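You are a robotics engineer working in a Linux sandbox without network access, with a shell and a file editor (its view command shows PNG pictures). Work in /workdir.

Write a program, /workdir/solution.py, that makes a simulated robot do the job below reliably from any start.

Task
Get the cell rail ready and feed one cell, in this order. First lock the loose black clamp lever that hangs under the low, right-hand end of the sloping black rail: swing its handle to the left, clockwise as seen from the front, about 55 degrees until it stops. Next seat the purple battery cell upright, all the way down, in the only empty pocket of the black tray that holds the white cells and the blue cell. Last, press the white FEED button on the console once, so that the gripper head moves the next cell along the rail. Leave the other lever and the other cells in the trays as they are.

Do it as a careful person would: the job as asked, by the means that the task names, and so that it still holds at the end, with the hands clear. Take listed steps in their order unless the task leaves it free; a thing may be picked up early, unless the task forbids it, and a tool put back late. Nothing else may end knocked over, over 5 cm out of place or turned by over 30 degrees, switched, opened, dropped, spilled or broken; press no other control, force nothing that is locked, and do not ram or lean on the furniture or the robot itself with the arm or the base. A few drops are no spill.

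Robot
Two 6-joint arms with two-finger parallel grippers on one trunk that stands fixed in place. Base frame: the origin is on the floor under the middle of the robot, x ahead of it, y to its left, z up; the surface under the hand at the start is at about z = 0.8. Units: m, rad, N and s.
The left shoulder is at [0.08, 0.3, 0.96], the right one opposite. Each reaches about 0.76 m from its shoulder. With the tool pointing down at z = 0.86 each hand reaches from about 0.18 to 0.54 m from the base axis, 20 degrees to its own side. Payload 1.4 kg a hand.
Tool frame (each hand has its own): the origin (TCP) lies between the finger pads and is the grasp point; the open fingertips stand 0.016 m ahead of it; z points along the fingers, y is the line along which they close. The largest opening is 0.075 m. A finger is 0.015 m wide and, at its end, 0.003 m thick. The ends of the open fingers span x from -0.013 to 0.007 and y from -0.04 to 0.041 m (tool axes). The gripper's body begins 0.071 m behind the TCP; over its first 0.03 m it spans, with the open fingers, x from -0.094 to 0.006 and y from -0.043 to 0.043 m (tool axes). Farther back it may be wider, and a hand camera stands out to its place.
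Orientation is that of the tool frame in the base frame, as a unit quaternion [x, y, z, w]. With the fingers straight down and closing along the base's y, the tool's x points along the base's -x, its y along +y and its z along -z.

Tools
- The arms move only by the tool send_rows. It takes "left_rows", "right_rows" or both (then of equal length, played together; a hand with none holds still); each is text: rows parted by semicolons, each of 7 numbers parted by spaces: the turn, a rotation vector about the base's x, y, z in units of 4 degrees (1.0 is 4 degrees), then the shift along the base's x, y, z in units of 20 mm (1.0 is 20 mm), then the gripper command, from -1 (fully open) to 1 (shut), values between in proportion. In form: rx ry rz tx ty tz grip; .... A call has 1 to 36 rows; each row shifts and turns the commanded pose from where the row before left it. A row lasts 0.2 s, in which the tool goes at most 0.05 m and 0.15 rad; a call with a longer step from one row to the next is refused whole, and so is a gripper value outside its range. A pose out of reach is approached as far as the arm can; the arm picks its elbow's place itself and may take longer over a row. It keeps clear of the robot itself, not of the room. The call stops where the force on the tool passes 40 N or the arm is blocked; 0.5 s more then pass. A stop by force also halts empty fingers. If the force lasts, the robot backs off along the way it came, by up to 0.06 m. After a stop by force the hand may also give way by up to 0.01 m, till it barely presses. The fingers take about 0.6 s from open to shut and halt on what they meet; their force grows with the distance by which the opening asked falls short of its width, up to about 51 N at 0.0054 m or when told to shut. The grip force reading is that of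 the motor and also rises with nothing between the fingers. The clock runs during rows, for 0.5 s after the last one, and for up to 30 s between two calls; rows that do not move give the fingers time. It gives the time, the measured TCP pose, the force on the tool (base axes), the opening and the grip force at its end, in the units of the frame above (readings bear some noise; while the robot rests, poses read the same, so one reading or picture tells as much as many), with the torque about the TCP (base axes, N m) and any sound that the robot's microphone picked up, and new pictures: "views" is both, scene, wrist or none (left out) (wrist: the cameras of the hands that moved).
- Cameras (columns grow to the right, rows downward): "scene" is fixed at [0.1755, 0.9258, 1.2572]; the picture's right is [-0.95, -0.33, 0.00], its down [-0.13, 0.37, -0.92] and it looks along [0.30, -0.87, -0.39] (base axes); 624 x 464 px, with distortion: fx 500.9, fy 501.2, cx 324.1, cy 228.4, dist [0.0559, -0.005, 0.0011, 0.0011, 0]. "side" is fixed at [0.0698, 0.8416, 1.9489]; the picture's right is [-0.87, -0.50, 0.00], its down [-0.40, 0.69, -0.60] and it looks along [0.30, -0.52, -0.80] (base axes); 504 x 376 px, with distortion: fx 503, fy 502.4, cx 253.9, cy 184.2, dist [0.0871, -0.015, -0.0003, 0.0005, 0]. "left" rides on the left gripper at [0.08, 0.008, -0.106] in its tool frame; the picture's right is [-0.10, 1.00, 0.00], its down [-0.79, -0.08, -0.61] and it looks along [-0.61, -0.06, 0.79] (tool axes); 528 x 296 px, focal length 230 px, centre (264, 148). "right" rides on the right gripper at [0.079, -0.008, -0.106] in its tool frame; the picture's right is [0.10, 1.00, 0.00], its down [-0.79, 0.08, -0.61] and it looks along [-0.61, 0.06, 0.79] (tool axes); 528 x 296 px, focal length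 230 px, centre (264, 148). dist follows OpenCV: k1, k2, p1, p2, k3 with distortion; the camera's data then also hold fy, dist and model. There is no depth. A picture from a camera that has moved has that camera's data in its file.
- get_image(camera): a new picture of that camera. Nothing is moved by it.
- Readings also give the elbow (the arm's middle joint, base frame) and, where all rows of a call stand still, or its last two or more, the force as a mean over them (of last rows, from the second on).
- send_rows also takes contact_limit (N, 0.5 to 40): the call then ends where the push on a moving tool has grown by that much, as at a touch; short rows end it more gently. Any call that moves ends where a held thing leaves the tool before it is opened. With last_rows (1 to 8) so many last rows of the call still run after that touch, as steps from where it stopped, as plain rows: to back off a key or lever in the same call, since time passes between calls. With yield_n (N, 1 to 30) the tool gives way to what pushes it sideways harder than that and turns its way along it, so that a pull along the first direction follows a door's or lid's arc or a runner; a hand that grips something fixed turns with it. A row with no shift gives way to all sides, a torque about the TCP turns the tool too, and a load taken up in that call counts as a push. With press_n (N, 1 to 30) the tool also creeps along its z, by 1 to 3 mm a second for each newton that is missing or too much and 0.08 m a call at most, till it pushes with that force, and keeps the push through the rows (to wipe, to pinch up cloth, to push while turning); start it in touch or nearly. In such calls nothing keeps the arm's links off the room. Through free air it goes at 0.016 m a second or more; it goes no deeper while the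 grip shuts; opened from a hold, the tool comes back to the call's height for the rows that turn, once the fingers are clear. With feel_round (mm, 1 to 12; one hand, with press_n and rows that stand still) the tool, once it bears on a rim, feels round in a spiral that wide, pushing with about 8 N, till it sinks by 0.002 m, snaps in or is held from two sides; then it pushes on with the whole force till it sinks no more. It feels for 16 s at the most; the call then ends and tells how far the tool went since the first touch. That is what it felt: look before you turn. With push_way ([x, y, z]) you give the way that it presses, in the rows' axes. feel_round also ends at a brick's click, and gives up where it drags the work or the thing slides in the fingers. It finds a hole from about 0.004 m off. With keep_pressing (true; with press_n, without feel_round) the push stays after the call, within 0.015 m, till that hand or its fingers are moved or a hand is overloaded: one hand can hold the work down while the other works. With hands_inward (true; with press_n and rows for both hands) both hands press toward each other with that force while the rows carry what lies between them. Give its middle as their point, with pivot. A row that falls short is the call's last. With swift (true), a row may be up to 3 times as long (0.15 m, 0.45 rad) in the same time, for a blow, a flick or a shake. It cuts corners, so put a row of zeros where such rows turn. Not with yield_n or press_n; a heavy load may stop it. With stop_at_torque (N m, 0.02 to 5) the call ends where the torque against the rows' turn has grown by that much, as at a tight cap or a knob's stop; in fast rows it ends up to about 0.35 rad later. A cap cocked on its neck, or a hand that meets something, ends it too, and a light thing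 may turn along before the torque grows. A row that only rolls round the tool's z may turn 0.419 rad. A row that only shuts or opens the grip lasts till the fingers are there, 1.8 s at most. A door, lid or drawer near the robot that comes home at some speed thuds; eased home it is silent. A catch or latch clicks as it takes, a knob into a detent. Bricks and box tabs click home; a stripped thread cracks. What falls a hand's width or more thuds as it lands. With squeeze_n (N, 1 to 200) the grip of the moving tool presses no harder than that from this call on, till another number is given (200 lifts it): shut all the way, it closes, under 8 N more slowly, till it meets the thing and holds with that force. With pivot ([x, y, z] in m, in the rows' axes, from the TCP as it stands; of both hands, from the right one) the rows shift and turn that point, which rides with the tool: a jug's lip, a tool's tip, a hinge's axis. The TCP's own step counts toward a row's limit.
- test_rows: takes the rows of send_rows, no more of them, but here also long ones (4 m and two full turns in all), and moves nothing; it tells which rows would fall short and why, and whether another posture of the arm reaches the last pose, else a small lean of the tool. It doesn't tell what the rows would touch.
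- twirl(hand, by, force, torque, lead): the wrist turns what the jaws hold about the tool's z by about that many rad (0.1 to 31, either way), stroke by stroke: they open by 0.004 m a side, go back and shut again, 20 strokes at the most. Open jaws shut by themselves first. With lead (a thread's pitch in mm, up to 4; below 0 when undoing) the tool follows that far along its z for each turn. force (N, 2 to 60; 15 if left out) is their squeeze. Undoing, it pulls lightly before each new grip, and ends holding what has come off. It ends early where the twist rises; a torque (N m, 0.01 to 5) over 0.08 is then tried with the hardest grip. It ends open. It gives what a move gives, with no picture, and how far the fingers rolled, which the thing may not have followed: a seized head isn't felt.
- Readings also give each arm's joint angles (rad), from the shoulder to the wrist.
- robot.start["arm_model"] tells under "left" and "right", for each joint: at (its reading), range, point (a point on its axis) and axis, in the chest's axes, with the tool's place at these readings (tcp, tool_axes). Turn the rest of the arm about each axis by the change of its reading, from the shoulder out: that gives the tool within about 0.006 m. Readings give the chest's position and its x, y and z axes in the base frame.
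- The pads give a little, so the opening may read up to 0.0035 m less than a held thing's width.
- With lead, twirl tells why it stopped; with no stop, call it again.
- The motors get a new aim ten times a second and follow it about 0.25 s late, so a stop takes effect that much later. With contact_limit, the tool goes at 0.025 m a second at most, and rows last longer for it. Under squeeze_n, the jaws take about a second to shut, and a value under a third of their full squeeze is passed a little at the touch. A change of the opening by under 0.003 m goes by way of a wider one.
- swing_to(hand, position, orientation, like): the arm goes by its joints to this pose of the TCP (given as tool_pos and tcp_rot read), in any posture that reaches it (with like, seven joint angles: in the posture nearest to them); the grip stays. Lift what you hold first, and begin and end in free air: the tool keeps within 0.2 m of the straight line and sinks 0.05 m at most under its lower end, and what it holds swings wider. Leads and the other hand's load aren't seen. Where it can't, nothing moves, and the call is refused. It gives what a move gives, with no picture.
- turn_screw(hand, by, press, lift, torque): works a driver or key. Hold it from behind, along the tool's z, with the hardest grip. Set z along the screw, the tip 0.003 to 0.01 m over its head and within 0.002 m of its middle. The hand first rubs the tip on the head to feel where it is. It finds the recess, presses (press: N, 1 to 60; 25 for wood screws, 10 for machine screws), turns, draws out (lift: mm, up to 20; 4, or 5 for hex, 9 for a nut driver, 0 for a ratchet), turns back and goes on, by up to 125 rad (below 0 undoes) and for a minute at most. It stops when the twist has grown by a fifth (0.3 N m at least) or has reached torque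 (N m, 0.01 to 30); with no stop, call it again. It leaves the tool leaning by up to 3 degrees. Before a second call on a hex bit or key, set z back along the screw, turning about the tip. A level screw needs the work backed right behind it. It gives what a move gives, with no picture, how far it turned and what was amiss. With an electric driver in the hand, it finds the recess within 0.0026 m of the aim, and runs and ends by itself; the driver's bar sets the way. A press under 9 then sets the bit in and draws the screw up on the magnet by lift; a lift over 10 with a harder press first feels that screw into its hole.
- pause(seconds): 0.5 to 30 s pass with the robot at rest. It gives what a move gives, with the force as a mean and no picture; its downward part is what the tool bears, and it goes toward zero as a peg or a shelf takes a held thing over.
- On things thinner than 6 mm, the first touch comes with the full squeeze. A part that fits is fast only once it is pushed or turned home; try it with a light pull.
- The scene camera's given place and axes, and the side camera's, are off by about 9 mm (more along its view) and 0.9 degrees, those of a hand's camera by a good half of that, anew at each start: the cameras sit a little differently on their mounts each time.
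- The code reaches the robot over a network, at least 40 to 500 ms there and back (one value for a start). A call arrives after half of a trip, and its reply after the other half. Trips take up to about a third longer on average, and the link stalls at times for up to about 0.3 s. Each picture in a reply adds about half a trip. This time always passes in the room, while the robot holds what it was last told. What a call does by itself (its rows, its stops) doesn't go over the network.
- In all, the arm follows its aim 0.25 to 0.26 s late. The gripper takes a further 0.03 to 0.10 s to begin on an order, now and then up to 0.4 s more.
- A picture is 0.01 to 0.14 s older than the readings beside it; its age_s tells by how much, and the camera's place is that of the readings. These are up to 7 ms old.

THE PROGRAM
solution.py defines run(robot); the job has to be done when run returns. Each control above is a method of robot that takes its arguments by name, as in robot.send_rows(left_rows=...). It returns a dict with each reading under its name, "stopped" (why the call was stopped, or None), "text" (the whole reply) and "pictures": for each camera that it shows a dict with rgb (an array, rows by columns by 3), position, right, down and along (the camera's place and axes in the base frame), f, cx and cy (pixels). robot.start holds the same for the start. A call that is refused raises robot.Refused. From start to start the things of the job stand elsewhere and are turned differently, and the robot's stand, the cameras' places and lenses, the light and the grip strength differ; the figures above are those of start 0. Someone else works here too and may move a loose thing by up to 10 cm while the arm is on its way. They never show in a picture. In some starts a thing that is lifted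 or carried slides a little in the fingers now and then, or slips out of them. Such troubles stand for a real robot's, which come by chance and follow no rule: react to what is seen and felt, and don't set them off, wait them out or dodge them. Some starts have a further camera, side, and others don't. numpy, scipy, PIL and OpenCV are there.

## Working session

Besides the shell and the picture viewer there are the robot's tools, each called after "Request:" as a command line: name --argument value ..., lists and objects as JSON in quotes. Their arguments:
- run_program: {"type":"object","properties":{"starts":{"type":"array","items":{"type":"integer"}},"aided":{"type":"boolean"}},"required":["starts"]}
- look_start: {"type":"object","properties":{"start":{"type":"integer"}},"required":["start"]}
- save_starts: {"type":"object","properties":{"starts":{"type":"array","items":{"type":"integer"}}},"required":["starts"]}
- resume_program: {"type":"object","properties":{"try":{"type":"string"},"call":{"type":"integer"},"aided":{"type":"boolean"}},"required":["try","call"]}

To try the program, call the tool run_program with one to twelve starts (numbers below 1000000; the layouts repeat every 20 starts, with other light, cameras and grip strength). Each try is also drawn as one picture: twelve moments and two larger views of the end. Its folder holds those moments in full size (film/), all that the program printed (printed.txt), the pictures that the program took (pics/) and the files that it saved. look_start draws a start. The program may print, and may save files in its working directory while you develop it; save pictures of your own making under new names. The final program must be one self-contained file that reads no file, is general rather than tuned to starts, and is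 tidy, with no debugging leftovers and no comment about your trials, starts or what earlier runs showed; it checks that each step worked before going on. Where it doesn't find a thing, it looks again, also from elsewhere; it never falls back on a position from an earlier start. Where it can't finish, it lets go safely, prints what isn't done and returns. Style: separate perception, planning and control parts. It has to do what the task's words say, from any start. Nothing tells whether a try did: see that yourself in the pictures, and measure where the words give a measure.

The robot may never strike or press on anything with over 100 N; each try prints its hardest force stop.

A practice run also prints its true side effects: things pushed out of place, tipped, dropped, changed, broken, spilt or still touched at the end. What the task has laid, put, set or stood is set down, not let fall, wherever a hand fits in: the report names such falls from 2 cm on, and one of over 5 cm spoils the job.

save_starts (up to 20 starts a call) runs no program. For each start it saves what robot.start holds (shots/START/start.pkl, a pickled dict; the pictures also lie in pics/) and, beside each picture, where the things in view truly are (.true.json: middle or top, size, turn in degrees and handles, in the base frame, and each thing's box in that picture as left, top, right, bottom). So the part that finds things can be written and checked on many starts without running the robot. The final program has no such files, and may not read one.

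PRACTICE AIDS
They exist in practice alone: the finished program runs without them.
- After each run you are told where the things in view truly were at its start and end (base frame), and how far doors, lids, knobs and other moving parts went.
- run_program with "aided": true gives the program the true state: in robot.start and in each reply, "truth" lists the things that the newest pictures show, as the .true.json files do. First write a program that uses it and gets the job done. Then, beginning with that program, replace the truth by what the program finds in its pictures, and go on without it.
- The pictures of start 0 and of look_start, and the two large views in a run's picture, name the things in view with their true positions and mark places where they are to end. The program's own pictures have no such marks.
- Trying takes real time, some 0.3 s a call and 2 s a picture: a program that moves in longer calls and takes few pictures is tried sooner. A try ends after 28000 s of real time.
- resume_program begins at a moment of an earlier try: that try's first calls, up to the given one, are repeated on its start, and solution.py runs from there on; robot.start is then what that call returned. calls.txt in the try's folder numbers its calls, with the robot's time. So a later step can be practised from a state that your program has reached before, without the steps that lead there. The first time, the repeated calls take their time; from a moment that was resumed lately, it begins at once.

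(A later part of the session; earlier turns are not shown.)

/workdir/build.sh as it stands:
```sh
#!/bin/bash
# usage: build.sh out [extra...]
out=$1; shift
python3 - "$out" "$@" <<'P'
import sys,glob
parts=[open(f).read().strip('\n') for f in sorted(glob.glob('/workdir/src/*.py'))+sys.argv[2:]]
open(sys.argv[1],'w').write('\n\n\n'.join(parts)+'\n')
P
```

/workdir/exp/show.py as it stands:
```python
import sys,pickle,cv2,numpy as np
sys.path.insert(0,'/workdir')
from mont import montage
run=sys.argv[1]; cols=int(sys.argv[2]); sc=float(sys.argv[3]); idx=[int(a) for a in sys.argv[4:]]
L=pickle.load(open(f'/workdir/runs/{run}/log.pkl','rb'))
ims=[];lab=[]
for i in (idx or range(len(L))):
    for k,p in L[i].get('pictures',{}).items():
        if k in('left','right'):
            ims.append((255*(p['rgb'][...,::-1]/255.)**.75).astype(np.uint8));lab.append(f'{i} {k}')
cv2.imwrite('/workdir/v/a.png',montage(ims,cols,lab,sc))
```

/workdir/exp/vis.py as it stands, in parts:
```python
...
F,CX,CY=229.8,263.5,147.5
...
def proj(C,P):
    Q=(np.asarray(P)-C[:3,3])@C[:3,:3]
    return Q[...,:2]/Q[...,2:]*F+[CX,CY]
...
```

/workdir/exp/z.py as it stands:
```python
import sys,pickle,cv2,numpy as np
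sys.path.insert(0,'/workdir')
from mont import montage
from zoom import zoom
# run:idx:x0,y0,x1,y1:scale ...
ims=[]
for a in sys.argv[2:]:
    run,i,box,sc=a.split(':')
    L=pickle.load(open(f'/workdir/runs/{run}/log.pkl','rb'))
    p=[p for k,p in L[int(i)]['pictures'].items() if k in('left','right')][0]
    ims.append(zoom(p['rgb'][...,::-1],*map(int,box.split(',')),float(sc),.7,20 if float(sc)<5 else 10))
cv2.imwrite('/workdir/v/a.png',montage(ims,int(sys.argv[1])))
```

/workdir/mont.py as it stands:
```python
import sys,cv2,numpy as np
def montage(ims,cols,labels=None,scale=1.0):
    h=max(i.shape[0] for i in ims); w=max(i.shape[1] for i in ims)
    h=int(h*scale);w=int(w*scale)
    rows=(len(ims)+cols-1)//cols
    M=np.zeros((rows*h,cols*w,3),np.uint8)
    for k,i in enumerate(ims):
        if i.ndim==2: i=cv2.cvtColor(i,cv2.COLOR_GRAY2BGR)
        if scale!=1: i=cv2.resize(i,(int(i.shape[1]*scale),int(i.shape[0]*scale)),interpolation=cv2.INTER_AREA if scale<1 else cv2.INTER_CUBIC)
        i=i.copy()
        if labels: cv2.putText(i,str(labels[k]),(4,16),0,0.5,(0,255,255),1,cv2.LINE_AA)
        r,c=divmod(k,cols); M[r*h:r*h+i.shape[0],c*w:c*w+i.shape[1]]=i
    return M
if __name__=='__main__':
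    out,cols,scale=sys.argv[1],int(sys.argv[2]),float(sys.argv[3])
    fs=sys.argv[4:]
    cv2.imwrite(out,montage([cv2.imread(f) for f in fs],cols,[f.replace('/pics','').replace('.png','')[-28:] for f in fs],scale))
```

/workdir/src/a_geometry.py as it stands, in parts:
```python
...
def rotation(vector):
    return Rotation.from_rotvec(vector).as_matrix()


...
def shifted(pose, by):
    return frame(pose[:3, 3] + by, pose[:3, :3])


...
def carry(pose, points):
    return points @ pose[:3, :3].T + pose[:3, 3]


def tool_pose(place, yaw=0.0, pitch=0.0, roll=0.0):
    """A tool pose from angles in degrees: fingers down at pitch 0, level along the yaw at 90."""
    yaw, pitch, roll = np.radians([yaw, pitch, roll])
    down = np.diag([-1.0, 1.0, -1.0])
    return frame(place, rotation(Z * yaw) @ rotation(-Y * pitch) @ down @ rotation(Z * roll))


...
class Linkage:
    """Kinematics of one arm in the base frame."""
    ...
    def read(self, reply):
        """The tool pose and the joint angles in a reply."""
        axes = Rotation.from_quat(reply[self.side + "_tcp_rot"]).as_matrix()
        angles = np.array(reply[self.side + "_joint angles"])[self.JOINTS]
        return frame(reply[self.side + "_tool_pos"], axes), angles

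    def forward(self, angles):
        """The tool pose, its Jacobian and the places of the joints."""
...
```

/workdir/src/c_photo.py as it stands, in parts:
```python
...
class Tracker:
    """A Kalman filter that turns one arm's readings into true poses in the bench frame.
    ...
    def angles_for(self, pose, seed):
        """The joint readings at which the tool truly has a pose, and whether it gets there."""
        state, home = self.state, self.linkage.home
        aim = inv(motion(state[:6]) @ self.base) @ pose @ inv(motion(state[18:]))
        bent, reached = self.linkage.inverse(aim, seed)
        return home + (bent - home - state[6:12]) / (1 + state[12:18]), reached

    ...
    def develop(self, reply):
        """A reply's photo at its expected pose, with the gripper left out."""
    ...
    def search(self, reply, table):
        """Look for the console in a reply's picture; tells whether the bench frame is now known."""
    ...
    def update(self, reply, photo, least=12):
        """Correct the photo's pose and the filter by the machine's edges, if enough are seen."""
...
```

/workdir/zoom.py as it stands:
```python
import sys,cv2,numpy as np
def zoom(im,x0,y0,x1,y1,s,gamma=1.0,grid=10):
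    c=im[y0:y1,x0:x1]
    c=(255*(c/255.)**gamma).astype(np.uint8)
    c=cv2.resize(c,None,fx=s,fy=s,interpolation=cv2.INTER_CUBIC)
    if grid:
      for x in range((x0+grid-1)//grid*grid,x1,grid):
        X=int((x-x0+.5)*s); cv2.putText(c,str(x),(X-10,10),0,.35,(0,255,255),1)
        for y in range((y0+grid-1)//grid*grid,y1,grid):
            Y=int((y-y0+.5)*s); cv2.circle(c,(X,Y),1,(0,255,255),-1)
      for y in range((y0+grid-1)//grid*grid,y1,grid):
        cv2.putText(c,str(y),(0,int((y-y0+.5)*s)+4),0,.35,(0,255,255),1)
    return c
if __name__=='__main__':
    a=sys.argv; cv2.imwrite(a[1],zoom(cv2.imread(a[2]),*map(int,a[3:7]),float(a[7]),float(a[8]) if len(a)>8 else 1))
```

```bash
cd /workdir && cat > exp/tri.py <<'E'
from vis import *
PS=pickle.load(open('/workdir/exp/poses.pkl','rb'))
def tri(obs,name=''):
    s=least_squares(lambda p:np.concatenate([proj(PS[r,i][0],p)-uv for r,i,uv in obs]),[.25,-.2,.2]);print(name,s.x.round(4),s.fun.round(1));return s.x
def onx(r,i,uv,x,ax=0,C=None):
    C=PS[r,i][0] if C is None else C;d=C[:3,:3]@[(uv[0]-CX)/F,(uv[1]-CY)/F,1];return (C[:3,3]+d*(x-C[ax,3])/d[ax]).round(4)
if __name__=='__main__':
    a='005_start9';b='005_start13';c='005_start3'
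    tri([(a,32,(140,112)),(a,26,(73,137)),(a,9,(83,90))],'plate bottom')
    tri([(a,9,(206,151)),(b,27,(220.5,121.5)),(c,28,(237.5,94))],'lever tip centre')
    tri([(a,9,(223,179)),(b,27,(248.5,162)),(c,28,(274.5,147.5)),(b,26,(226.5,175)),(b,29,(225.5,148))],'hub')
    tri([(b,27,(281,175.5)),(c,28,(316,165)),(b,26,(252.5,185)),(b,29,(270.5,161.5))],'pillar top -y')
    tri([(b,27,(281,128)),(c,28,(320,101.5)),(b,26,(253.5,148.5))],'block bottom +y')
    tri([(b,27,(271.5,128)),(c,28,(307,101.5)),(b,26,(246,148.5))],'block bottom -y')
    tri([(b,27,(307,157)),(b,26,(273,169.5)),(b,29,(309.5,140))],'rod bottom')
    tri([(b,27,(310,217.5)),(b,26,(275.3,217.3)),(b,29,(308.5,220.3))],'rod clamp screw')
    tri([(b,27,(295,212)),(b,26,(263,214)),(b,29,(290,219))],'hose')
    tri([(b,27,(264,183)),(b,26,(239,191)),(b,29,(249,173)),(c,28,(293,175))],'hose start')
    tri([(b,27,(260,230.5)),(c,28,(284,237))],'red fitting')
    tri([(b,27,(205,173)),(c,28,(215,160)),(a,27,(244,178))],'hose 2 bend')
    tri([(b,27,(430,180)),(b,29,(468,168)),(b,13,(274,178))],'rod2 bottom')
    tri([(b,27,(425,233)),(b,29,(450,234)),(b,13,(267.5,212.7))],'rod2 screw')
    tri([(b,27,(208,191)),(c,28,(222,181.5)),(a,27,(241,198.5))],'rail screw')
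    tri([(b,27,(453,145)),(b,29,(514,122)),(b,26,(384,160))],'other lever tip')
    print(onx(b,29,(440,272),.25),onx(b,29,(468,294),.22))
E
python3 exp/tri.py; python3 exp/z.py 1 005_start13:31:0,0,528,296:3 005_start18:31:0,0,528,296:3; cp v/a.png v/b.png;  python3 mont.py v/a.png 2 1.3 runs/005_start13/pics/040_scene.png runs/005_start9/pics/040_scene.png runs/005_start18/pics/040_scene.png runs/005_start3/pics/040_scene.png
```

```text
plate bottom [-0.0268 -0.2674  0.2314] [ 0.8  0.4 -0.4 -0.4 -0.3  0.2]
lever tip centre [ 0.2737 -0.2331  0.1466] [-0.7  0.1  0.5  0.6 -0.  -0.5]
hub [ 0.2952 -0.1917  0.2001] [-1.5 -0.5  0.1  1.2 -0.8  0.9  0.1 -0.4  1.2 -1.4]
pillar top -y [ 0.3016 -0.1429  0.2156] [-0.4 -0.2 -0.8  0.3 -0.1 -0.1  1.1 -0.1]
block bottom +y [ 0.3081 -0.1437  0.1432] [-0.   0.2  0.2 -0.2 -0.3  0. ]
block bottom -y [ 0.3064 -0.1587  0.1446] [ 0.1  0.3  0.1 -0.2 -0.3 -0.1]
rod bottom [ 0.2815 -0.109   0.188 ] [ 0.1  0.2 -0.4 -0.   0.1 -0.1]
rod clamp screw [ 0.2767 -0.1042  0.2718] [ 0.1  0.3 -0.3 -0.2  0.1 -0.1]
hose [ 0.2671 -0.1273  0.2651] [ 0.5  1.8 -0.3 -1.3 -0.2 -0.6]
hose start [ 0.2976 -0.1674  0.2281] [ 0.2  0.2 -0.  -0.1 -0.1  0.  -0.1 -0.2]
red fitting [ 0.2703 -0.1735  0.2883] [-0. -0.  0.  0.]
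hose 2 bend [ 0.2865 -0.2505  0.2158] [ 0.8 -0.6  3.2 -1.2 -5.1  1.9]
rod2 bottom [0.2852 0.0843 0.2124] [-0.5 -0.4  0.4 -0.6 -0.1  2. ]
rod2 screw [0.2767 0.0668 0.2894] [-0.1  0.1  0.2 -0.2 -0.1  0.3]
rail screw [ 0.2923 -0.246   0.2417] [ 0.3  0.1 -0.2 -0.1 -0.1  0.1]
other lever tip [0.2702 0.1114 0.1585] [ 0.3 -0.6 -0.1  0.2 -0.2  0.4]
[0.25   0.0323 0.3166] [0.22   0.0311 0.316 ][ WARN:0@0.006] global loadsave.cpp:275 findDecoder imread_('runs/005_start13/pics/040_scene.png'): can't open/read file: check file path/integrity
[ WARN:0@0.019] global loadsave.cpp:275 findDecoder imread_('runs/005_start18/pics/040_scene.png'): can't open/read file: check file path/integrity
[ WARN:0@0.019] global loadsave.cpp:275 findDecoder imread_('runs/005_start3/pics/040_scene.png'): can't open/read file: check file path/integrity
Traceback (most recent call last):
  File "/workdir/mont.py", line 17, in <module>
    cv2.imwrite(out,montage([cv2.imread(f) for f in fs],cols,[f.replace('/pics','').replace('.png','')[-28:] for f in fs],scale))
                    ~~~~~~~^^^^^^^^^^^^^^^^^^^^^^^^^^^^^^^^^^^^^^^^^^^^^^^^^^^^^^^^^^^^^^^^^^^^^^^^^^^^^^^^^^^^^^^^^^^^^^^^^^^^^
  File "/workdir/mont.py", line 3, in montage
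    h=max(i.shape[0] for i in ims); w=max(i.shape[1] for i in ims)
  File "/workdir/mont.py", line 3, in <genexpr>
    h=max(i.shape[0] for i in ims); w=max(i.shape[1] for i in ims)
          ^^^^^^^
AttributeError: 'NoneType' object has no attribute 'shape'
```

View /workdir/v/b.png

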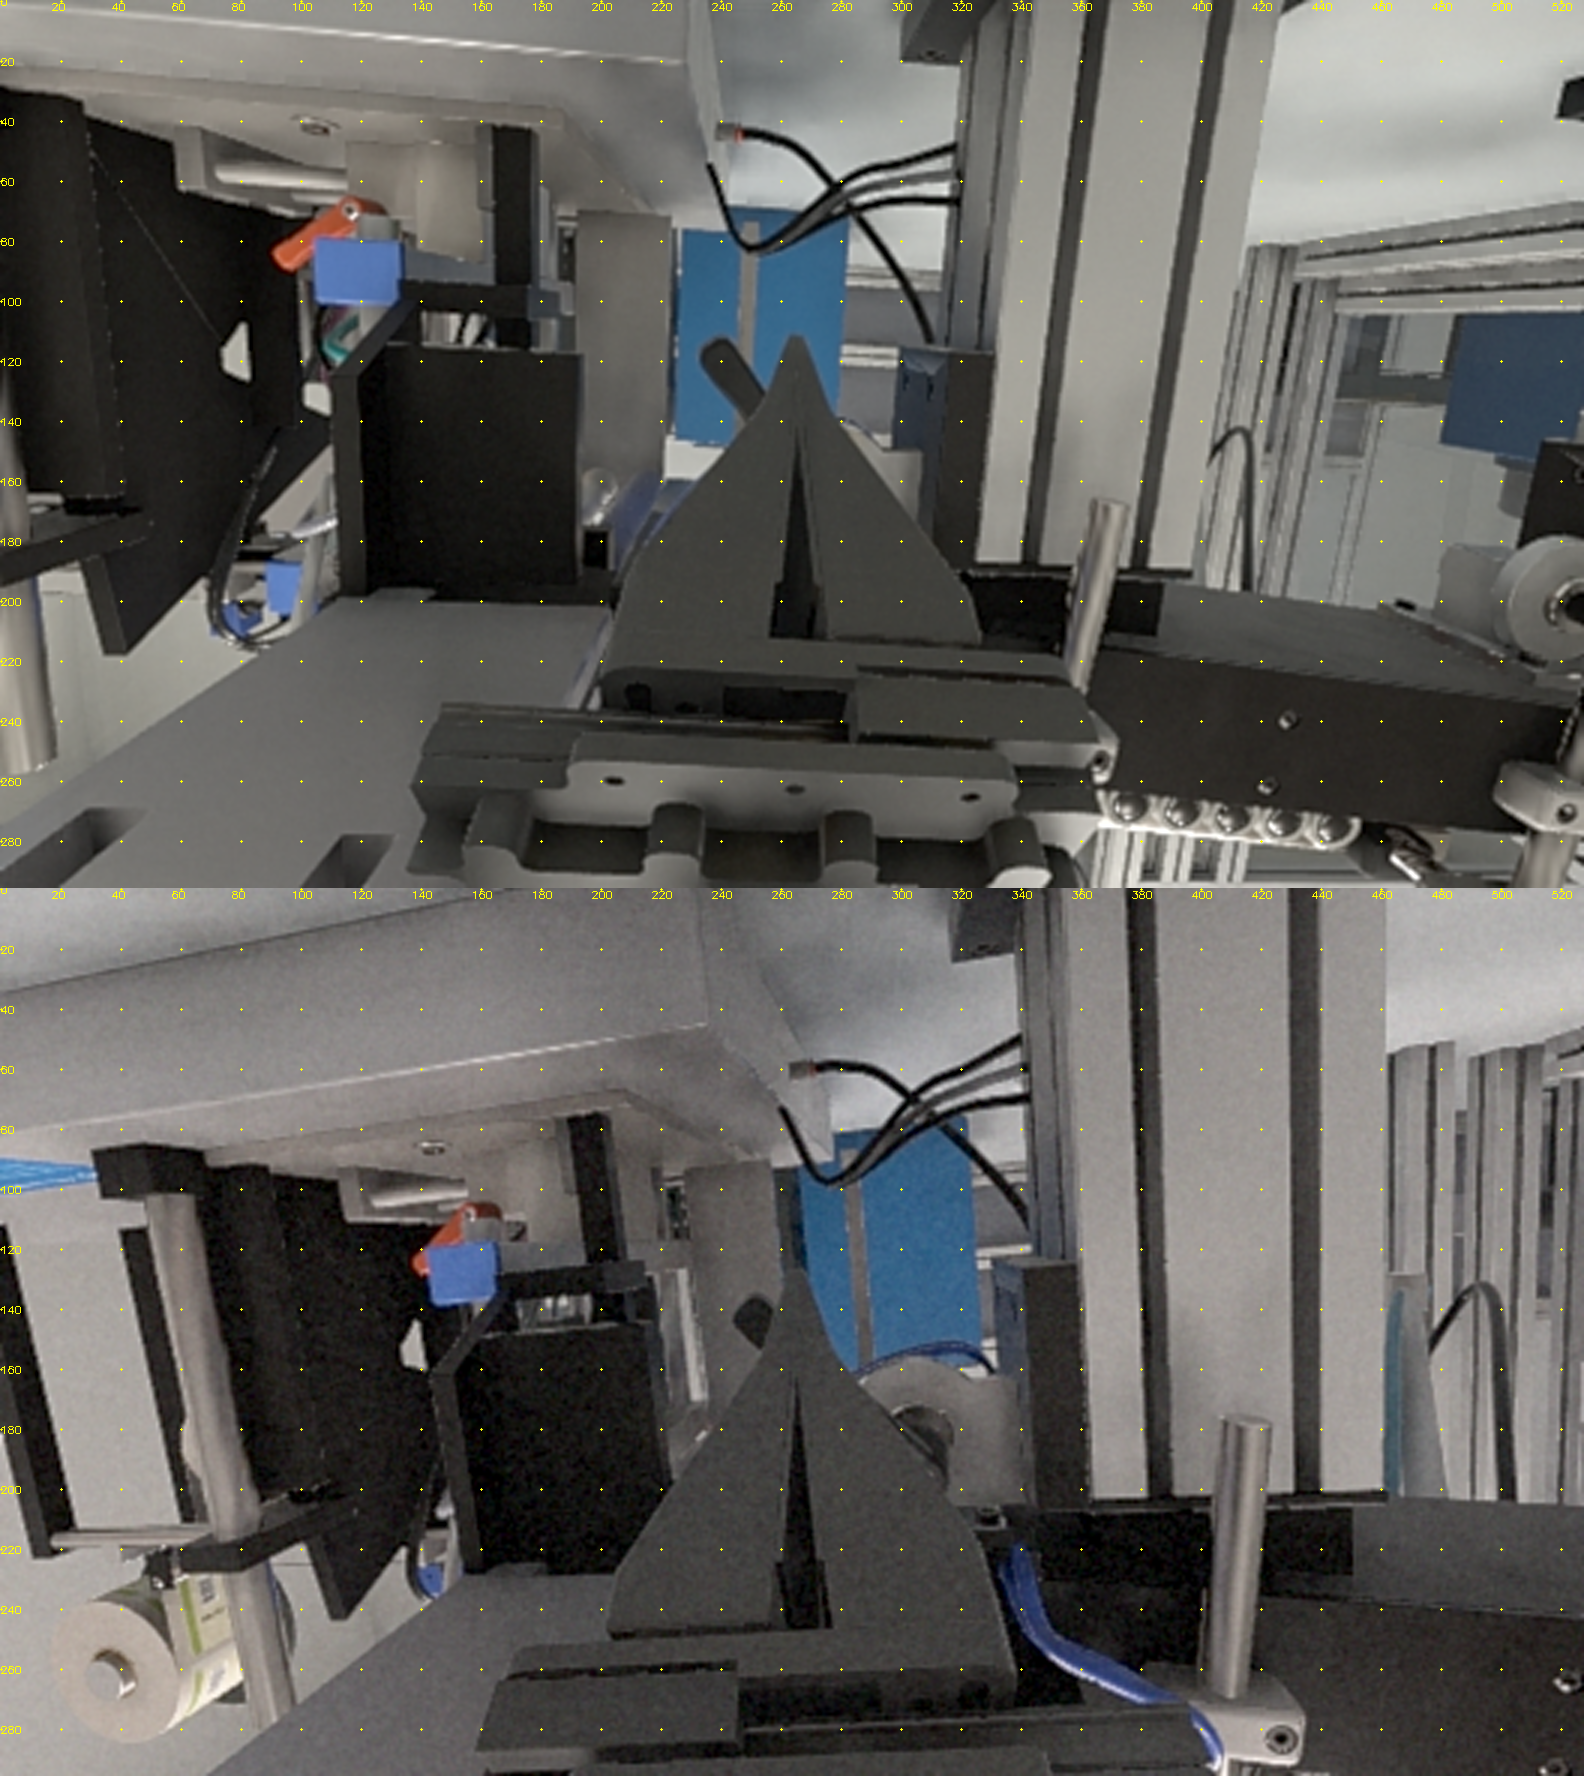

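View /workdir/v/a.png

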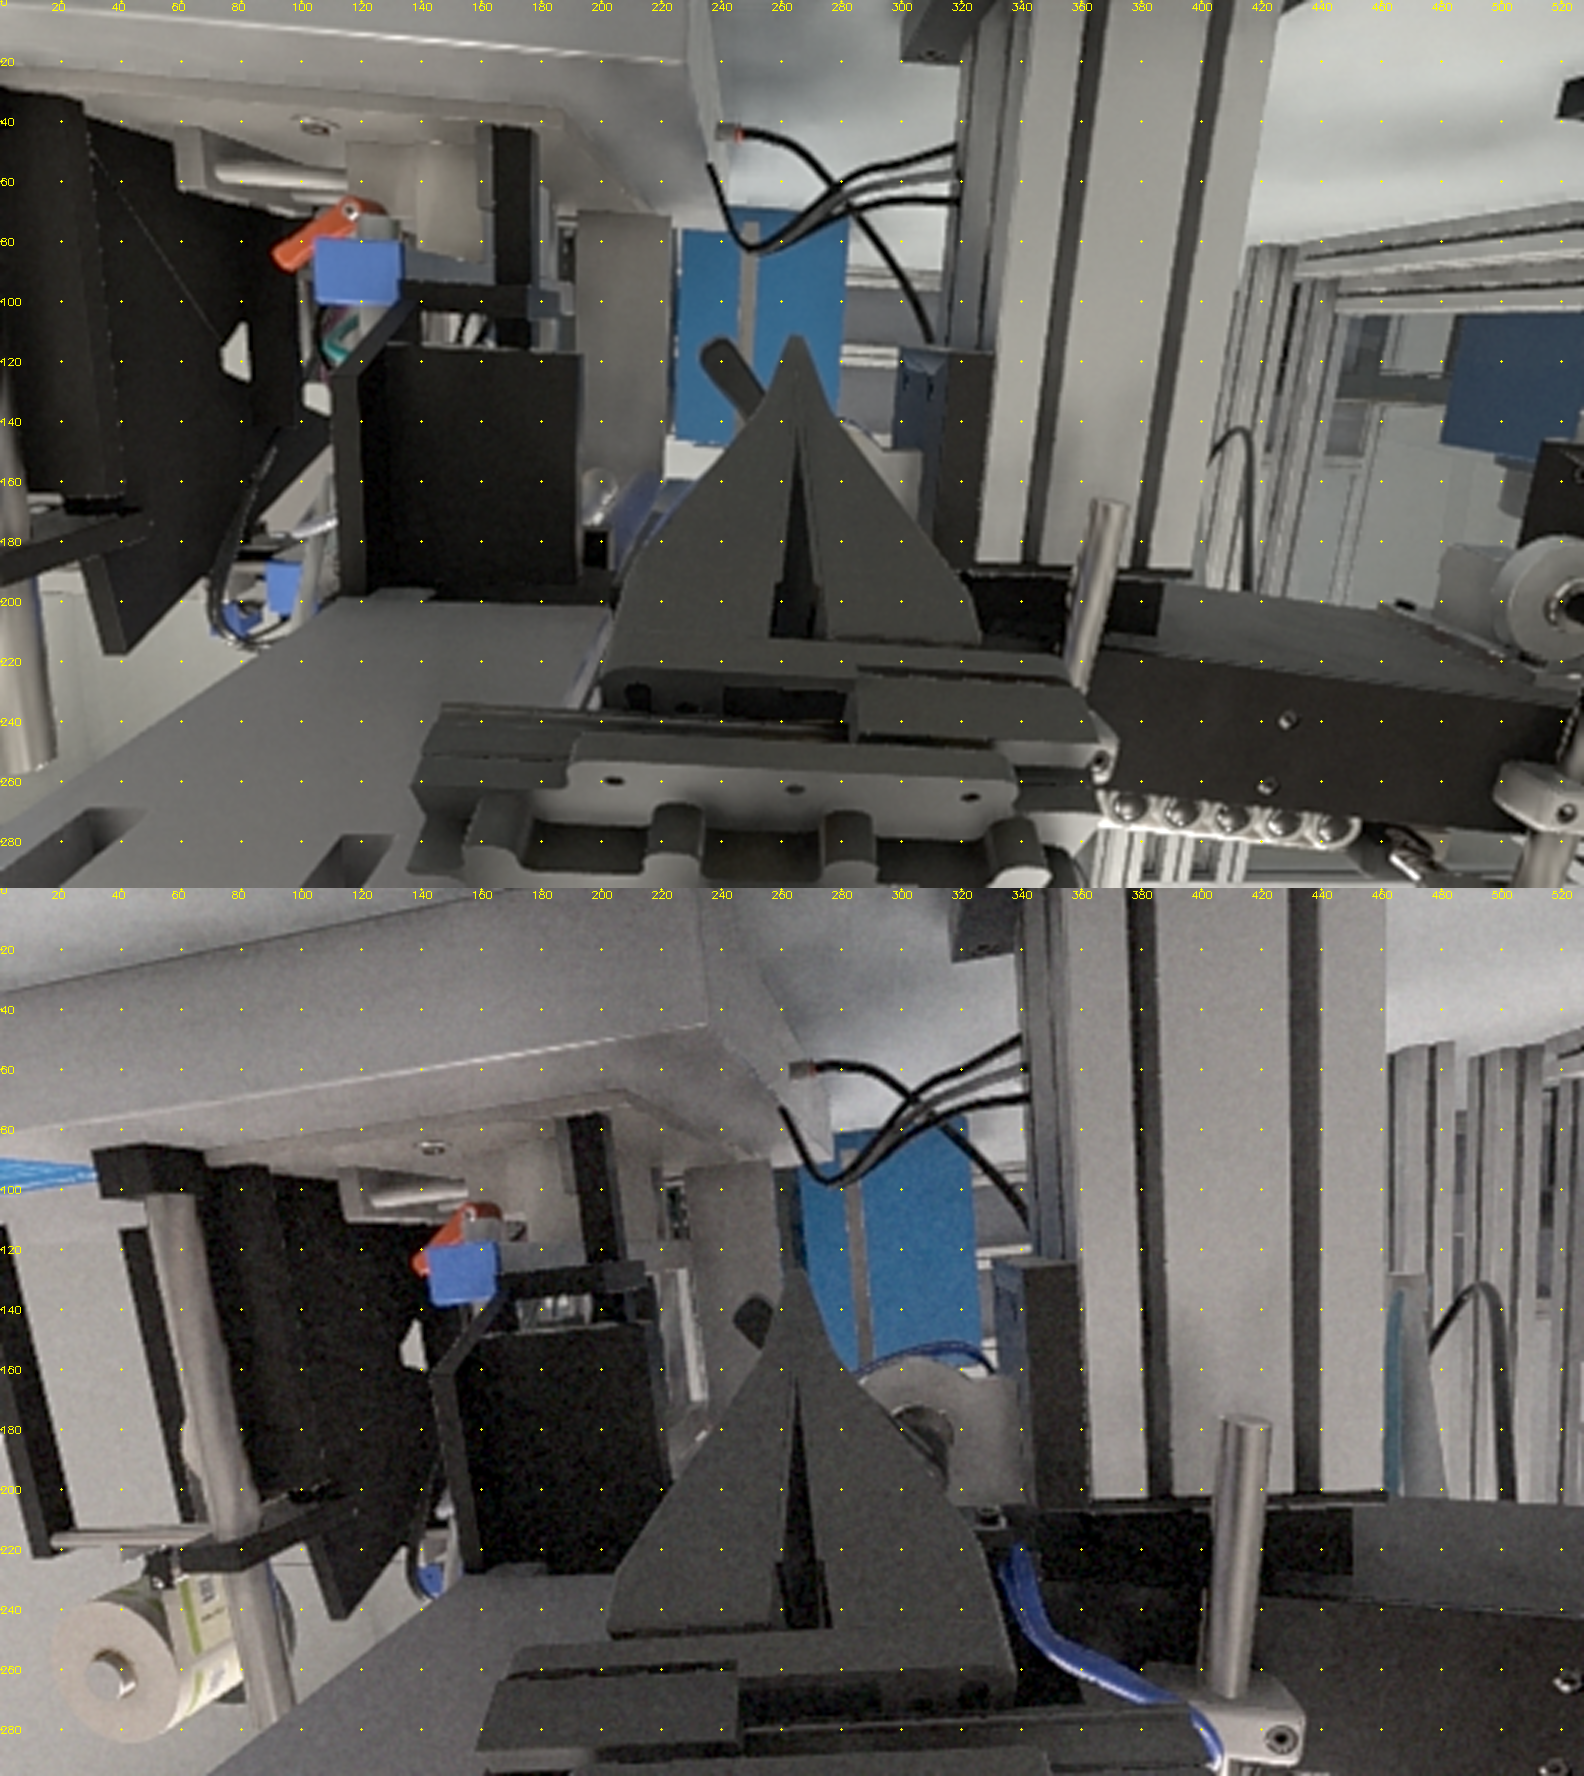

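```bash
cd /workdir && cat > exp/e3.py <<'E'
import pickle
np.set_printoptions(precision=4,suppress=True,linewidth=200)
class A:
    def __init__(s,robot,h,log):
        s.robot=robot;s.h=h;s.k=Linkage(robot.start,h);s.t=Tracker(s.k,robot.start);s.aim,s.q=s.k.read(robot.start);s.g=-1;s.log=log;s.out=open('out.txt','w')
    def go(s,P,views='none',step=.025,turn=.1,hold=1,tag='',**kw):
        d=gap(s.aim,P);n=max(1,int(np.ceil(max(norm(d[:3])/step,norm(d[3:])/turn))))
        row=' '.join('%.5f'%x for x in np.r_[np.degrees(d[3:])/4/n,d[:3]/.02/n,s.g])
        r=s.robot.send_rows(**{s.h+'_rows':';'.join([row]*n+['0 0 0 0 0 0 %.4f'%s.g]*hold)},views=views,**kw)
        s.aim=P;s.read,s.q=s.k.read(r);e=gap(P,s.read);ph=None
        if views!='none' and s.t.found: ph=s.t.develop(r);s.t.update(r,ph)
        print(len(s.log),tag,r['time_s'],'cmd',P[:3,3],'err',(e[:3]*1e3).round(1),np.degrees(e[3:]).round(1),'F',r[s.h+'_contact_force'],r[s.h+'_width'],r['stopped'],file=s.out)
        s.log.append(dict(r,cmd=P,tag=tag,hand=s.h,cam=None if ph is None else ph.pose,mount=s.t.mount));return r
    def b(s,P,**kw):
        q,ok=s.t.angles_for(P,s.q)
        if not ok: print('unreach',P[:3,3])
        return s.go(s.k.forward(q)[0],**kw)
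def run(robot):
    log=[dict(robot.start)];a=A(robot,'right',log)
    try:
        a.go(shifted(a.aim,[0,0,.04]));r=a.go(tool_pose([.33,-.3,1.02],0,15),views='wrist');assert a.t.search(r,.8)
        a.g=1
        a.b(tool_pose([-.08,-.15,.23],0,30),views='wrist')
        a.b(tool_pose([.08,-.17,.21],-8,50,-10),views='wrist')
        L=lambda ang,r,x,off=0:tool_pose(np.r_[x,LEVER_PIVOT[1:]]+rotation(X*np.radians(ang))@[0,-off,-r],-15,76,-30)
        a.b(L(-39,.05,.22,.02),views='wrist')
        a.b(L(-39,.05,.279,.02),views='wrist',step=.01)
        for ang in(-30,-15,0,16,24,32):
            r=a.b(L(min(ang,16),.05,.279,.01-.05*np.radians(max(0,ang-16))),step=.004,tag='lever',views='wrist');print(ang,[x['now'] for x in r['truth'] if 'right black' in x['name']],r.get('sound'))
        print(r['text'],list(r))
        a.b(L(0,.05,.279,.02));a.b(L(0,.05,.22,.02),views='wrist');a.g=-1
        a.b(tool_pose([.16,-.17,.2],-8,60,0),views='wrist')
        a.b(tool_pose([-.08,-.15,.23],0,30),views='wrist')
        a.go(tool_pose([.27,-.3,.99],0,0),views='wrist')
        for yaw,p in((0,[.27,-.277,.9]),(40,[.27,-.277,.9]),(80,[.27,-.277,.88]),(0,[.27,-.277,.9]),(-65,[.27,-.277,.88]),(-100,[.27,-.277,.88])): a.go(tool_pose(p,yaw,0),views='wrist')
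        a.go(tool_pose([.35,-.2,.95],20,20));a.g=1
        P=tool_pose([.40,-.2,.89],20,20);a.go(P)
        for ax in(Z,X,Y):
            for d in(-2,-2,-2,-2,2,2,2,2,2,2,2,2,-4,-4):
                P=shifted(P,ax*d/1e3);a.go(P,hold=0,tag='step')
        for lim in(4,8):
            a.go(shifted(P,[0,0,-.04]),tag='pre')
            r=a.go(shifted(P,[0,0,-.11]),step=.004,contact_limit=lim,tag='touch');print(r['text'][:300])
            a.aim=a.read;a.go(a.aim,tag='zero');a.go(shifted(a.aim,[0,0,.03]),tag='up');a.go(P)
    finally:
        a.out.close();pickle.dump(log,open('log.pkl','wb'))
E
./build.sh solution.py exp/e3.py; python3 -c "
from solution import *
P=tool_pose([0,0,0],-15,76,-30);print(carry(P,np.array([[-.094,0,-.071],[.08,0,-.106],[-.094,-.045,-.071],[0,-.045,-.071],[-.04,-.045,-.071]])))"
```

```text
[[-0.0354  0.0581  0.0962]
 [-0.1259 -0.0077 -0.0416]
 [-0.0402  0.0191  0.118 ]
 [-0.0714 -0.0212  0.039 ]
 [-0.0581 -0.0041  0.0726]]
```

Request:
run_program --starts '[32]' --aided true

```text
start 32: the program ran to its end; ended at 99 s after 77 calls; force stops 0; side effects: none; picture: runs/006_start32/film.png
truly, at the start (base frame, m): right black clamp lever middle [0.801, -0.383, 0.982], turned to 55.0 degrees (shut 0.0, open 55.0); purple returned cell middle [0.275, -0.277, 0.811], turned -65.0 degrees; black infeed tray pocket eight top [0.411, -0.097, 0.803], turned -90.0 degrees; white feed button middle [0.517, -0.179, 0.857], slid to -0.0 (shut 0.0, open 0.003); green cycle button middle [0.517, -0.299, 0.857], slid to -0.0 (shut 0.0, open 0.003); black reset button middle [0.517, -0.339, 0.857], slid to -0.0 (shut 0.0, open 0.003); yellow label button middle [0.517, -0.259, 0.857], slid to -0.0 (shut 0.0, open 0.003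); tester contact pin middle [0.522, 0.338, 0.854], slid to -0.0 (shut 0.0, open 0.004); blue push button middle [0.517, -0.219, 0.857], slid to -0.0 (shut 0.0, open 0.003); red tester probe middle [0.522, 0.23, 0.856], slid to 0.0 (shut 0.0, open 0.013); red emergency stop middle [0.517, -0.392, 0.877], slid to 0.0 (shut 0.0, open 0.006); labelled cell middle [0.466, 0.129, 0.838], turned -27.0 degrees; red main switch middle [0.571, -0.392, 0.862], turned to 90.0 degrees (shut 0.0, open 90.0); orange charge button middle [0.52, 0.452, 0.845], slid to -0.0 (shut 0.0, open 0.003); green finished tray middle [0.409, 0.11, 0.813], turned -90.0 degrees; new cell middle [0.373, -0.097, 0.838], turned -61.0 degrees
truly, at the end (base frame, m): right black clamp lever middle [0.801, -0.38, 0.98], turned to 42.6 degrees (shut 0.0, open 55.0); purple returned cell middle [0.275, -0.277, 0.811], turned -65.0 degrees; black infeed tray pocket eight top [0.411, -0.097, 0.803], turned -90.0 degrees; white feed button middle [0.517, -0.179, 0.857], slid to -0.0 (shut 0.0, open 0.003); new cell middle [0.373, -0.097, 0.838], turned -61.0 degrees; blue push button middle [0.517, -0.219, 0.857], slid to -0.0 (shut 0.0, open 0.003); yellow label button middle [0.517, -0.259, 0.857], slid to -0.0 (shut 0.0, open 0.003); tester contact pin middle [0.522, 0.338, 0.854], slid to -0.0 (shut 0.0, open 0.004); red tester probe middle [0.522, 0.23, 0.856], slid to 0.0 (shut 0.0, open 0.013); blue returned cell middle [0.411, -0.059, 0.838], turned -70.0 degrees; green cycle button middle [0.517, -0.299, 0.857], slid to -0.0 (shut 0.0, open 0.003); new cell middle [0.373, -0.059, 0.838], turned -99.0 degrees; black infeed tray middle [0.392, -0.04, 0.813], turned -90.0 degrees; black reset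 button middle [0.517, -0.339, 0.857], slid to -0.0 (shut 0.0, open 0.003); new cell middle [0.411, -0.021, 0.838], turned 46.0 degrees; new cell middle [0.373, -0.021, 0.838], turned 94.0 degrees
truly, parts that move: right black clamp lever turns from 0 (shut) to 55 (open) degrees: 55 at the start, 42.6 to 55 on the way, 42.6 at the end; white feed button slides from 0 (shut) to 3 (open) mm: -0 at the start, -0 to -0 on the way, -0 at the end; green cycle button slides from 0 (shut) to 3 (open) mm: -0 at the start, -0 to -0 on the way, -0 at the end; black reset button slides from 0 (shut) to 3 (open) mm: -0 at the start, -0 to -0 on the way, -0 at the end; yellow label button slides from 0 (shut) to 3 (open) mm: -0 at the start, -0 to -0 on the way, -0 at the end; tester contact pin slides from 0 (shut) to 4 (open) mm: -0 at the start, -0 to -0 on the way, -0 at the end; blue push button slides from 0 (shut) to 3 (open) mm: -0 at the start, -0 to -0 on the way, -0 at the end; red tester probe slides from 0 (shut) to 13 (open) mm: 0 at the start, 0 to 0 on the way, 0 at the end
-30 [55.0] None
-15 [53.4] None
0 [53.3] None
16 [51.8] None
24 [48.1] None
32 [48.0] None
time_s: 20.6
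left_tool_pos: [0.3971, 0.3036, 0.886]
left_tcp_rot: [-0.001, 1.0, 0.004, 0.001]
left_contact_force: [-0.1, -0.3, -0.3]
left_torque: [0.03, -0.02, 0.01]
left_width: 0.075
left_grip_force: 0.1
left_joint angles: [-0.007, 0.464, 0.0, 1.625, 1.049, 1.578, -0.005]
left_elbow: [0.198, 0.301, 1.196]
right_tool_pos: [0.7844, -0.4021, 0.9771]
right_tcp_rot: [-0.047, 0.752, -0.275, 0.598]
right_contact_force: [2.3, -5.9, -1.1]
right_torque: [0.08, -0.11, 0.09]
right_width: 0.0
right_grip_force: 44.7
right_joint angles: [-0.044, 1.134, 0.0, 0.77, -0.19, 1.894, -0.449]
right_elbow: [0.3192, -0.3109, 1.072]
right joints allow a turn about the tool's z of: [2.443, -1.571]
chest position: [-0.0001, -0.0002, 0.9602]
chest axes: [[1.0, 0.0, 0.0], [0.0, 1.0, 0.0002], [0.0, -0.0002, 1.0]] ['stopped', 'text', 'time_s', 'left_tool_pos', 'left_tcp_rot', 'left_contact_force', 'left_torque', 'left_width', 'left_grip_force', 'left_joint angles', 'left_elbow', 'right_tool_pos', 'right_tcp_rot', 'right_contact_force', 'right_torque', 'right_width', 'right_grip_force', 'right_joint angles', 'right_elbow', "right joints allow a turn about the tool's z of", 'chest position', 'chest axes', 'truth', 'pictures']
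time_s: 88.3
left_tool_pos: [0.3971, 0.3035, 0.886]
left_tcp_rot: [-0.001, 1.0, 0.004, 0.001]
left_contact_force: [-0.5, 0.3, -0.3]
left_torque: [-0.01, -0.02, -0.03]
left_width: 0.075
left_grip_force: 0.1
left_joint angles: [-0.005, 0.464, 0.0, 1.625, 1.051, 1.578, -0.005]
left_elbow: [0.198, 0.301
time_s: 95.7
left_tool_pos: [0.3971, 0.3035, 0.886]
left_tcp_rot: [-0.001, 1.0, 0.004, 0.001]
left_contact_force: [-0.2, 0.2, 0.4]
left_torque: [0.02, -0.02, 0.0]
left_width: 0.075
left_grip_force: 0.1
left_joint angles: [-0.005, 0.464, 0.0, 1.625, 1.051, 1.578, -0.005]
left_elbow: [0.198, 0.301, 1.
```

```bash
cd /workdir && cut -c1-150 runs/006_start32/out.txt | sed -e 's/  */ /g' -e 's/None//' | awk '{ $0=$0; print }' | sed -n '3,14p;24,80p'; python3 exp/show.py 006_start32 3 1 5 6 8 10 12 14 17 18 19 20 22 23
```

```text
3 4.9 cmd [ 0.4349 -0.3316 1.0359] err [-4.3 1.7 -1.4] [-0.1 0.4 0. ] F [-3.5, 1.1, -2.5] 0.0 
4 7.1 cmd [ 0.5939 -0.3528 1.0201] err [-3.5 -1. 1.1] [ 0.7 0.2 -0.1] F [-5.0, 1.0, -2.3] 0.0 
5 9.4 cmd [ 0.7306 -0.4201 0.9843] err [-2.6 5.9 2.8] [0.4 0. 0.4] F [-6.2, 0.9, 0.8] 0.0 
6 11.4 cmd [ 0.7883 -0.4213 0.9846] err [-2.4 2.3 4.6] [0.5 0.4 0.3] F [-23.4, 2.2, -1.4] 0.0 
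7 lever 13.2 cmd [ 0.7888 -0.408 0.9746] err [ 0.3 -8.5 11.8] [ 0.3 -1.7 -1.1] F [5.2, -2.2, 1.4] 0.0 
8 lever 14.9 cmd [ 0.789 -0.3968 0.9672] err [ -0.5 -14.9 12. ] [-0.4 -2. -2. ] F [9.3, -2.5, 1.9] 0.0 
9 lever 16.5 cmd [ 0.7891 -0.384 0.9629] err [ -1.3 -26.1 16.2] [-0.9 -2.5 -3.3] F [5.6, -3.7, 1.6] 0.0 
10 lever 18.1 cmd [ 0.7892 -0.3697 0.962 ] err [ -2.6 -37.3 16.6] [-1.2 -2.8 -4.7] F [7.2, -4.4, 1.6] 0.0 
11 lever 19.4 cmd [ 0.7893 -0.3629 0.964 ] err [ -3.9 -40.4 12.9] [-1.3 -2.5 -5.3] F [2.1, -5.6, 0.4] 0.0 
12 lever 20.6 cmd [ 0.7893 -0.3562 0.9659] err [ -4.9 -45.9 11.2] [-1.4 -2.5 -6.1] F [2.3, -5.9, -1.1] 0.0 
13 21.8 cmd [ 0.789 -0.3941 0.9629] err [ -2.1 -13.1 13.6] [-1. -2.1 -3.2] F [-12.2, 0.9, -0.3] 0.0 
14 23.2 cmd [ 0.7302 -0.3937 0.9615] err [ 0.2 -3.8 -7.4] [-0.3 0.7 -0.6] F [7.7, -1.2, -0.8] 0.0 
24 50.7 cmd [ 0.35 -0.2 0.95] err [-2.5 -1.9 -0.5] [-0.3 -0.1 -0.3] F [-3.2, -1.8, -0.7] 0.0746 
25 52.3 cmd [ 0.4 -0.2 0.89] err [-5.7 0.2 -0.5] [-0.6 0.2 0.1] F [-4.7, -0.5, -1.1] 0.0 
26 step 53.1 cmd [ 0.4 -0.2 0.888] err [-3.9 0.4 -0.1] [-0.4 0.2 0.1] F [-2.7, 1.5, 1.6] 0.0 
27 step 53.8 cmd [ 0.4 -0.2 0.886] err [-1.9 1.1 2.5] [-0.2 -0.2 0.1] F [-4.8, -0.7, 0.4] 0.0 
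28 step 54.6 cmd [ 0.4 -0.2 0.884] err [-0.5 1.3 4.3] [-0.2 -0.6 0.1] F [-1.5, -0.6, 1.1] 0.0 
29 step 55.4 cmd [ 0.4 -0.2 0.882] err [-0.4 0.8 3.7] [-0.2 -0.5 -0. ] F [-1.4, -0.5, 2.1] 0.0 
30 step 56.1 cmd [ 0.4 -0.2 0.884] err [-0.4 0.8 1.3] [-0.2 -0.5 -0. ] F [-0.7, -0.5, 0.7] 0.0 
31 step 56.9 cmd [ 0.4 -0.2 0.886] err [-1.7 0.3 -0.8] [-0.2 -0. -0. ] F [1.1, 0.4, -0.2] 0.0 
32 step 57.6 cmd [ 0.4 -0.2 0.888] err [-3.1 0.1 -3. ] [-0.4 0.2 -0.1] F [-1.6, -1.3, -1.6] 0.0 
33 step 58.4 cmd [ 0.4 -0.2 0.89] err [-3.8 0. -4.4] [-0.5 0.5 0. ] F [-2.4, 0.1, -1.5] 0.0 
34 step 59.2 cmd [ 0.4 -0.2 0.892] err [-3.7 -0.5 -4.7] [-0.5 0.6 0. ] F [-1.8, -0.8, -2.6] 0.0 
35 step 59.9 cmd [ 0.4 -0.2 0.894] err [-3.8 -0.6 -5.9] [-0.4 0.8 0.1] F [-1.9, 0.5, -2.5] 0.0 
36 step 60.7 cmd [ 0.4 -0.2 0.896] err [-4. -0.2 -6.6] [-0.5 0.7 0. ] F [-1.1, 1.1, -2.0] 0.0 
37 step 61.5 cmd [ 0.4 -0.2 0.898] err [-4.4 -0.3 -7.4] [-0.6 1. 0.1] F [-1.0, 0.0, -1.8] 0.0 
38 step 62.2 cmd [ 0.4 -0.2 0.894] err [-3.6 0.1 -3.3] [-0.5 0.7 0. ] F [2.8, 0.6, 0.0] 0.0 
39 step 63.0 cmd [ 0.4 -0.2 0.89] err [-1.3 0.6 -0.1] [-0.4 0.1 -0.1] F [-0.5, -1.1, 1.1] 0.0 
40 step 63.8 cmd [ 0.398 -0.2 0.89 ] err [-0.4 0.7 -1.3] [-0.4 0.3 0.1] F [2.5, 1.0, 0.0] 0.0 
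41 step 64.5 cmd [ 0.396 -0.2 0.89 ] err [-0.6 0.3 -3. ] [-0.5 0.5 0. ] F [4.4, 1.1, 0.4] 0.0 
42 step 65.3 cmd [ 0.394 -0.2 0.89 ] err [-1.3 -0.4 -3.2] [-0.4 0.6 0.1] F [5.5, 2.1, 0.4] 0.0 
43 step 66.1 cmd [ 0.392 -0.2 0.89 ] err [-2. -0.5 -3.3] [-0.4 0.6 0.2] F [5.0, 0.8, 0.7] 0.0 
44 step 66.8 cmd [ 0.394 -0.2 0.89 ] err [-3.9 -0.7 -3.5] [-0.5 0.6 0.2] F [0.6, -0.4, -0.3] 0.0 
45 step 67.6 cmd [ 0.396 -0.2 0.89 ] err [-5.7 -0.9 -3.6] [-0.5 0.6 0.2] F [-2.4, -1.0, -1.4] 0.0 
46 step 68.3 cmd [ 0.398 -0.2 0.89 ] err [-5. -0.5 -2. ] [-0.3 0.2 0.1] F [-3.8, 0.1, -0.6] 0.0 
47 step 69.1 cmd [ 0.4 -0.2 0.89] err [-3. 0.5 0. ] [-0.2 -0.1 -0. ] F [-4.1, -1.3, -0.7] 0.0 
48 step 69.9 cmd [ 0.402 -0.2 0.89 ] err [-3.2 0.3 -0.9] [-0.2 -0.1 -0. ] F [-4.2, -0.3, -0.8] 0.0 
49 step 70.7 cmd [ 0.404 -0.2 0.89 ] err [-3.6 0.5 -0.4] [-0.2 -0.1 -0. ] F [-4.1, -0.9, -1.4] 0.0 
50 step 71.4 cmd [ 0.406 -0.2 0.89 ] err [-3.7 0.2 -0.3] [-0.3 -0. 0.1] F [-4.0, -0.5, 0.0] 0.0 
51 step 72.2 cmd [ 0.408 -0.2 0.89 ] err [-2.6 0.5 -0.7] [-0.2 -0.1 -0. ] F [-4.2, -0.1, -1.5] 0.0 
52 step 72.9 cmd [ 0.404 -0.2 0.89 ] err [ 1. 0.8 -0.4] [-0.2 -0.1 -0. ] F [1.5, 1.2, 0.8] 0.0 
53 step 73.7 cmd [ 0.4 -0.2 0.89] err [ 0.5 -0.4 -3.1] [-0.5 0.4 0. ] F [4.7, 2.2, -0.3] 0.0 
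54 step 74.5 cmd [ 0.4 -0.202 0.89 ] err [-0.7 0.6 -3.7] [-0.5 0.5 -0.1] F [3.9, 1.6, -0.5] 0.0 
55 step 75.2 cmd [ 0.4 -0.204 0.89 ] err [-1.1 0.5 -3.6] [-0.4 0.5 0.1] F [3.5, 1.5, -0.1] 0.0 
56 step 76.0 cmd [ 0.4 -0.206 0.89 ] err [-0.8 1.1 -2.8] [-0.4 0.4 -0.1] F [3.4, 1.9, 0.8] 0.0 
57 step 76.8 cmd [ 0.4 -0.208 0.89 ] err [-0.5 1.6 -3.1] [-0.4 0.4 -0.1] F [6.7, 2.0, 0.5] 0.0 
58 step 77.5 cmd [ 0.4 -0.206 0.89 ] err [-0.9 0.2 -3.2] [-0.4 0.4 -0.1] F [2.2, 0.6, 0.1] 0.0 
59 step 78.3 cmd [ 0.4 -0.204 0.89 ] err [-1.4 -0.6 -2.9] [-0.5 0.4 0.2] F [6.3, 0.4, 0.8] 0.0 
60 step 79.0 cmd [ 0.4 -0.202 0.89 ] err [-1.3 -1.9 -3. ] [-0.4 0.5 0.2] F [0.6, -0.5, -1.0] 0.0 
61 step 79.8 cmd [ 0.4 -0.2 0.89] err [-1.9 -1.8 -3.2] [-0.2 0.4 0.2] F [0.9, -0.6, -1.1] 0.0 
62 step 80.6 cmd [ 0.4 -0.198 0.89 ] err [-2.7 -1.5 -3.1] [-0.1 0.4 0.2] F [-0.6, -1.5, -2.4] 0.0 
63 step 81.4 cmd [ 0.4 -0.196 0.89 ] err [-3.3 -1. -3.1] [-0.1 0.4 0.2] F [-0.8, -0.1, -2.1] 0.0 
64 step 82.1 cmd [ 0.4 -0.194 0.89 ] err [-4. -1.3 -2.8] [-0.1 0.4 0.2] F [-1.7, -1.6, -1.5] 0.0 
65 step 82.9 cmd [ 0.4 -0.192 0.89 ] err [-4.1 -1.5 -3.1] [-0. 0.6 0.3] F [-4.0, -2.7, -1.6] 0.0 
66 step 83.7 cmd [ 0.4 -0.196 0.89 ] err [-3.3 0.8 -2.7] [-0. 0.6 0.1] F [-1.7, 0.2, -1.8] 0.0 
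67 step 84.4 cmd [ 0.4 -0.2 0.89] err [-2.4 1.2 -2.3] [-0.2 0.4 0.1] F [1.2, 0.5, -1.0] 0.0 
68 pre 85.6 cmd [ 0.4 -0.2 0.85] err [-1.2 0.5 5.2] [ 0. -0.4 0. ] F [-0.9, 0.4, 1.2] 0.0 
69 touch 88.3 cmd [ 0.4 -0.2 0.78] err [ 1.1 2. 41.3] [ 0. -0.5 0.1] F [1.3, 0.6, 0.9] 0.0 stopped in row 11 (right hand): the force on the too
70 zero 89.2 cmd [ 0.4011 -0.198 0.8213] err [ 0. -0.2 -0.1] [ 0.1 0. -0.1] F [0.9, 1.4, 0.1] 0.0 
71 up 90.4 cmd [ 0.4011 -0.198 0.8513] err [-5.7 -2.1 -5.6] [-0.3 1.2 -0. ] F [-0.2, -0.2, -2.0] 0.0 
72 91.6 cmd [ 0.4 -0.2 0.89] err [-5.4 -1.7 -7.2] [-0.4 1.2 0.1] F [0.3, -0.6, -2.8] 0.0 
73 pre 92.7 cmd [ 0.4 -0.2 0.85] err [-0.9 0. 3.8] [ 0. -0.2 -0. ] F [0.3, 0.6, 1.9] 0.0 
74 touch 95.7 cmd [ 0.4 -0.2 0.78] err [-1.7 -0.1 41. ] [-0. 0.1 -0. ] F [0.7, -0.5, 0.8] 0.0 stopped in row 12 (right hand): the force on the to
75 zero 96.7 cmd [ 0.3983 -0.2001 0.821 ] err [0. 0. 0.] [0. 0. 0.] F [-0.1, 1.1, 0.4] 0.0 
76 up 97.9 cmd [ 0.3983 -0.2001 0.851 ] err [-0.4 0. -5.9] [-0.1 0.4 -0. ] F [0.2, 0.1, -2.2] 0.0 
77 99.0 cmd [ 0.4 -0.2 0.89] err [-1.3 -0.6 -4.6] [-0.2 0.6 -0. ] F [0.1, 0.3, -1.7] 0.0 
```

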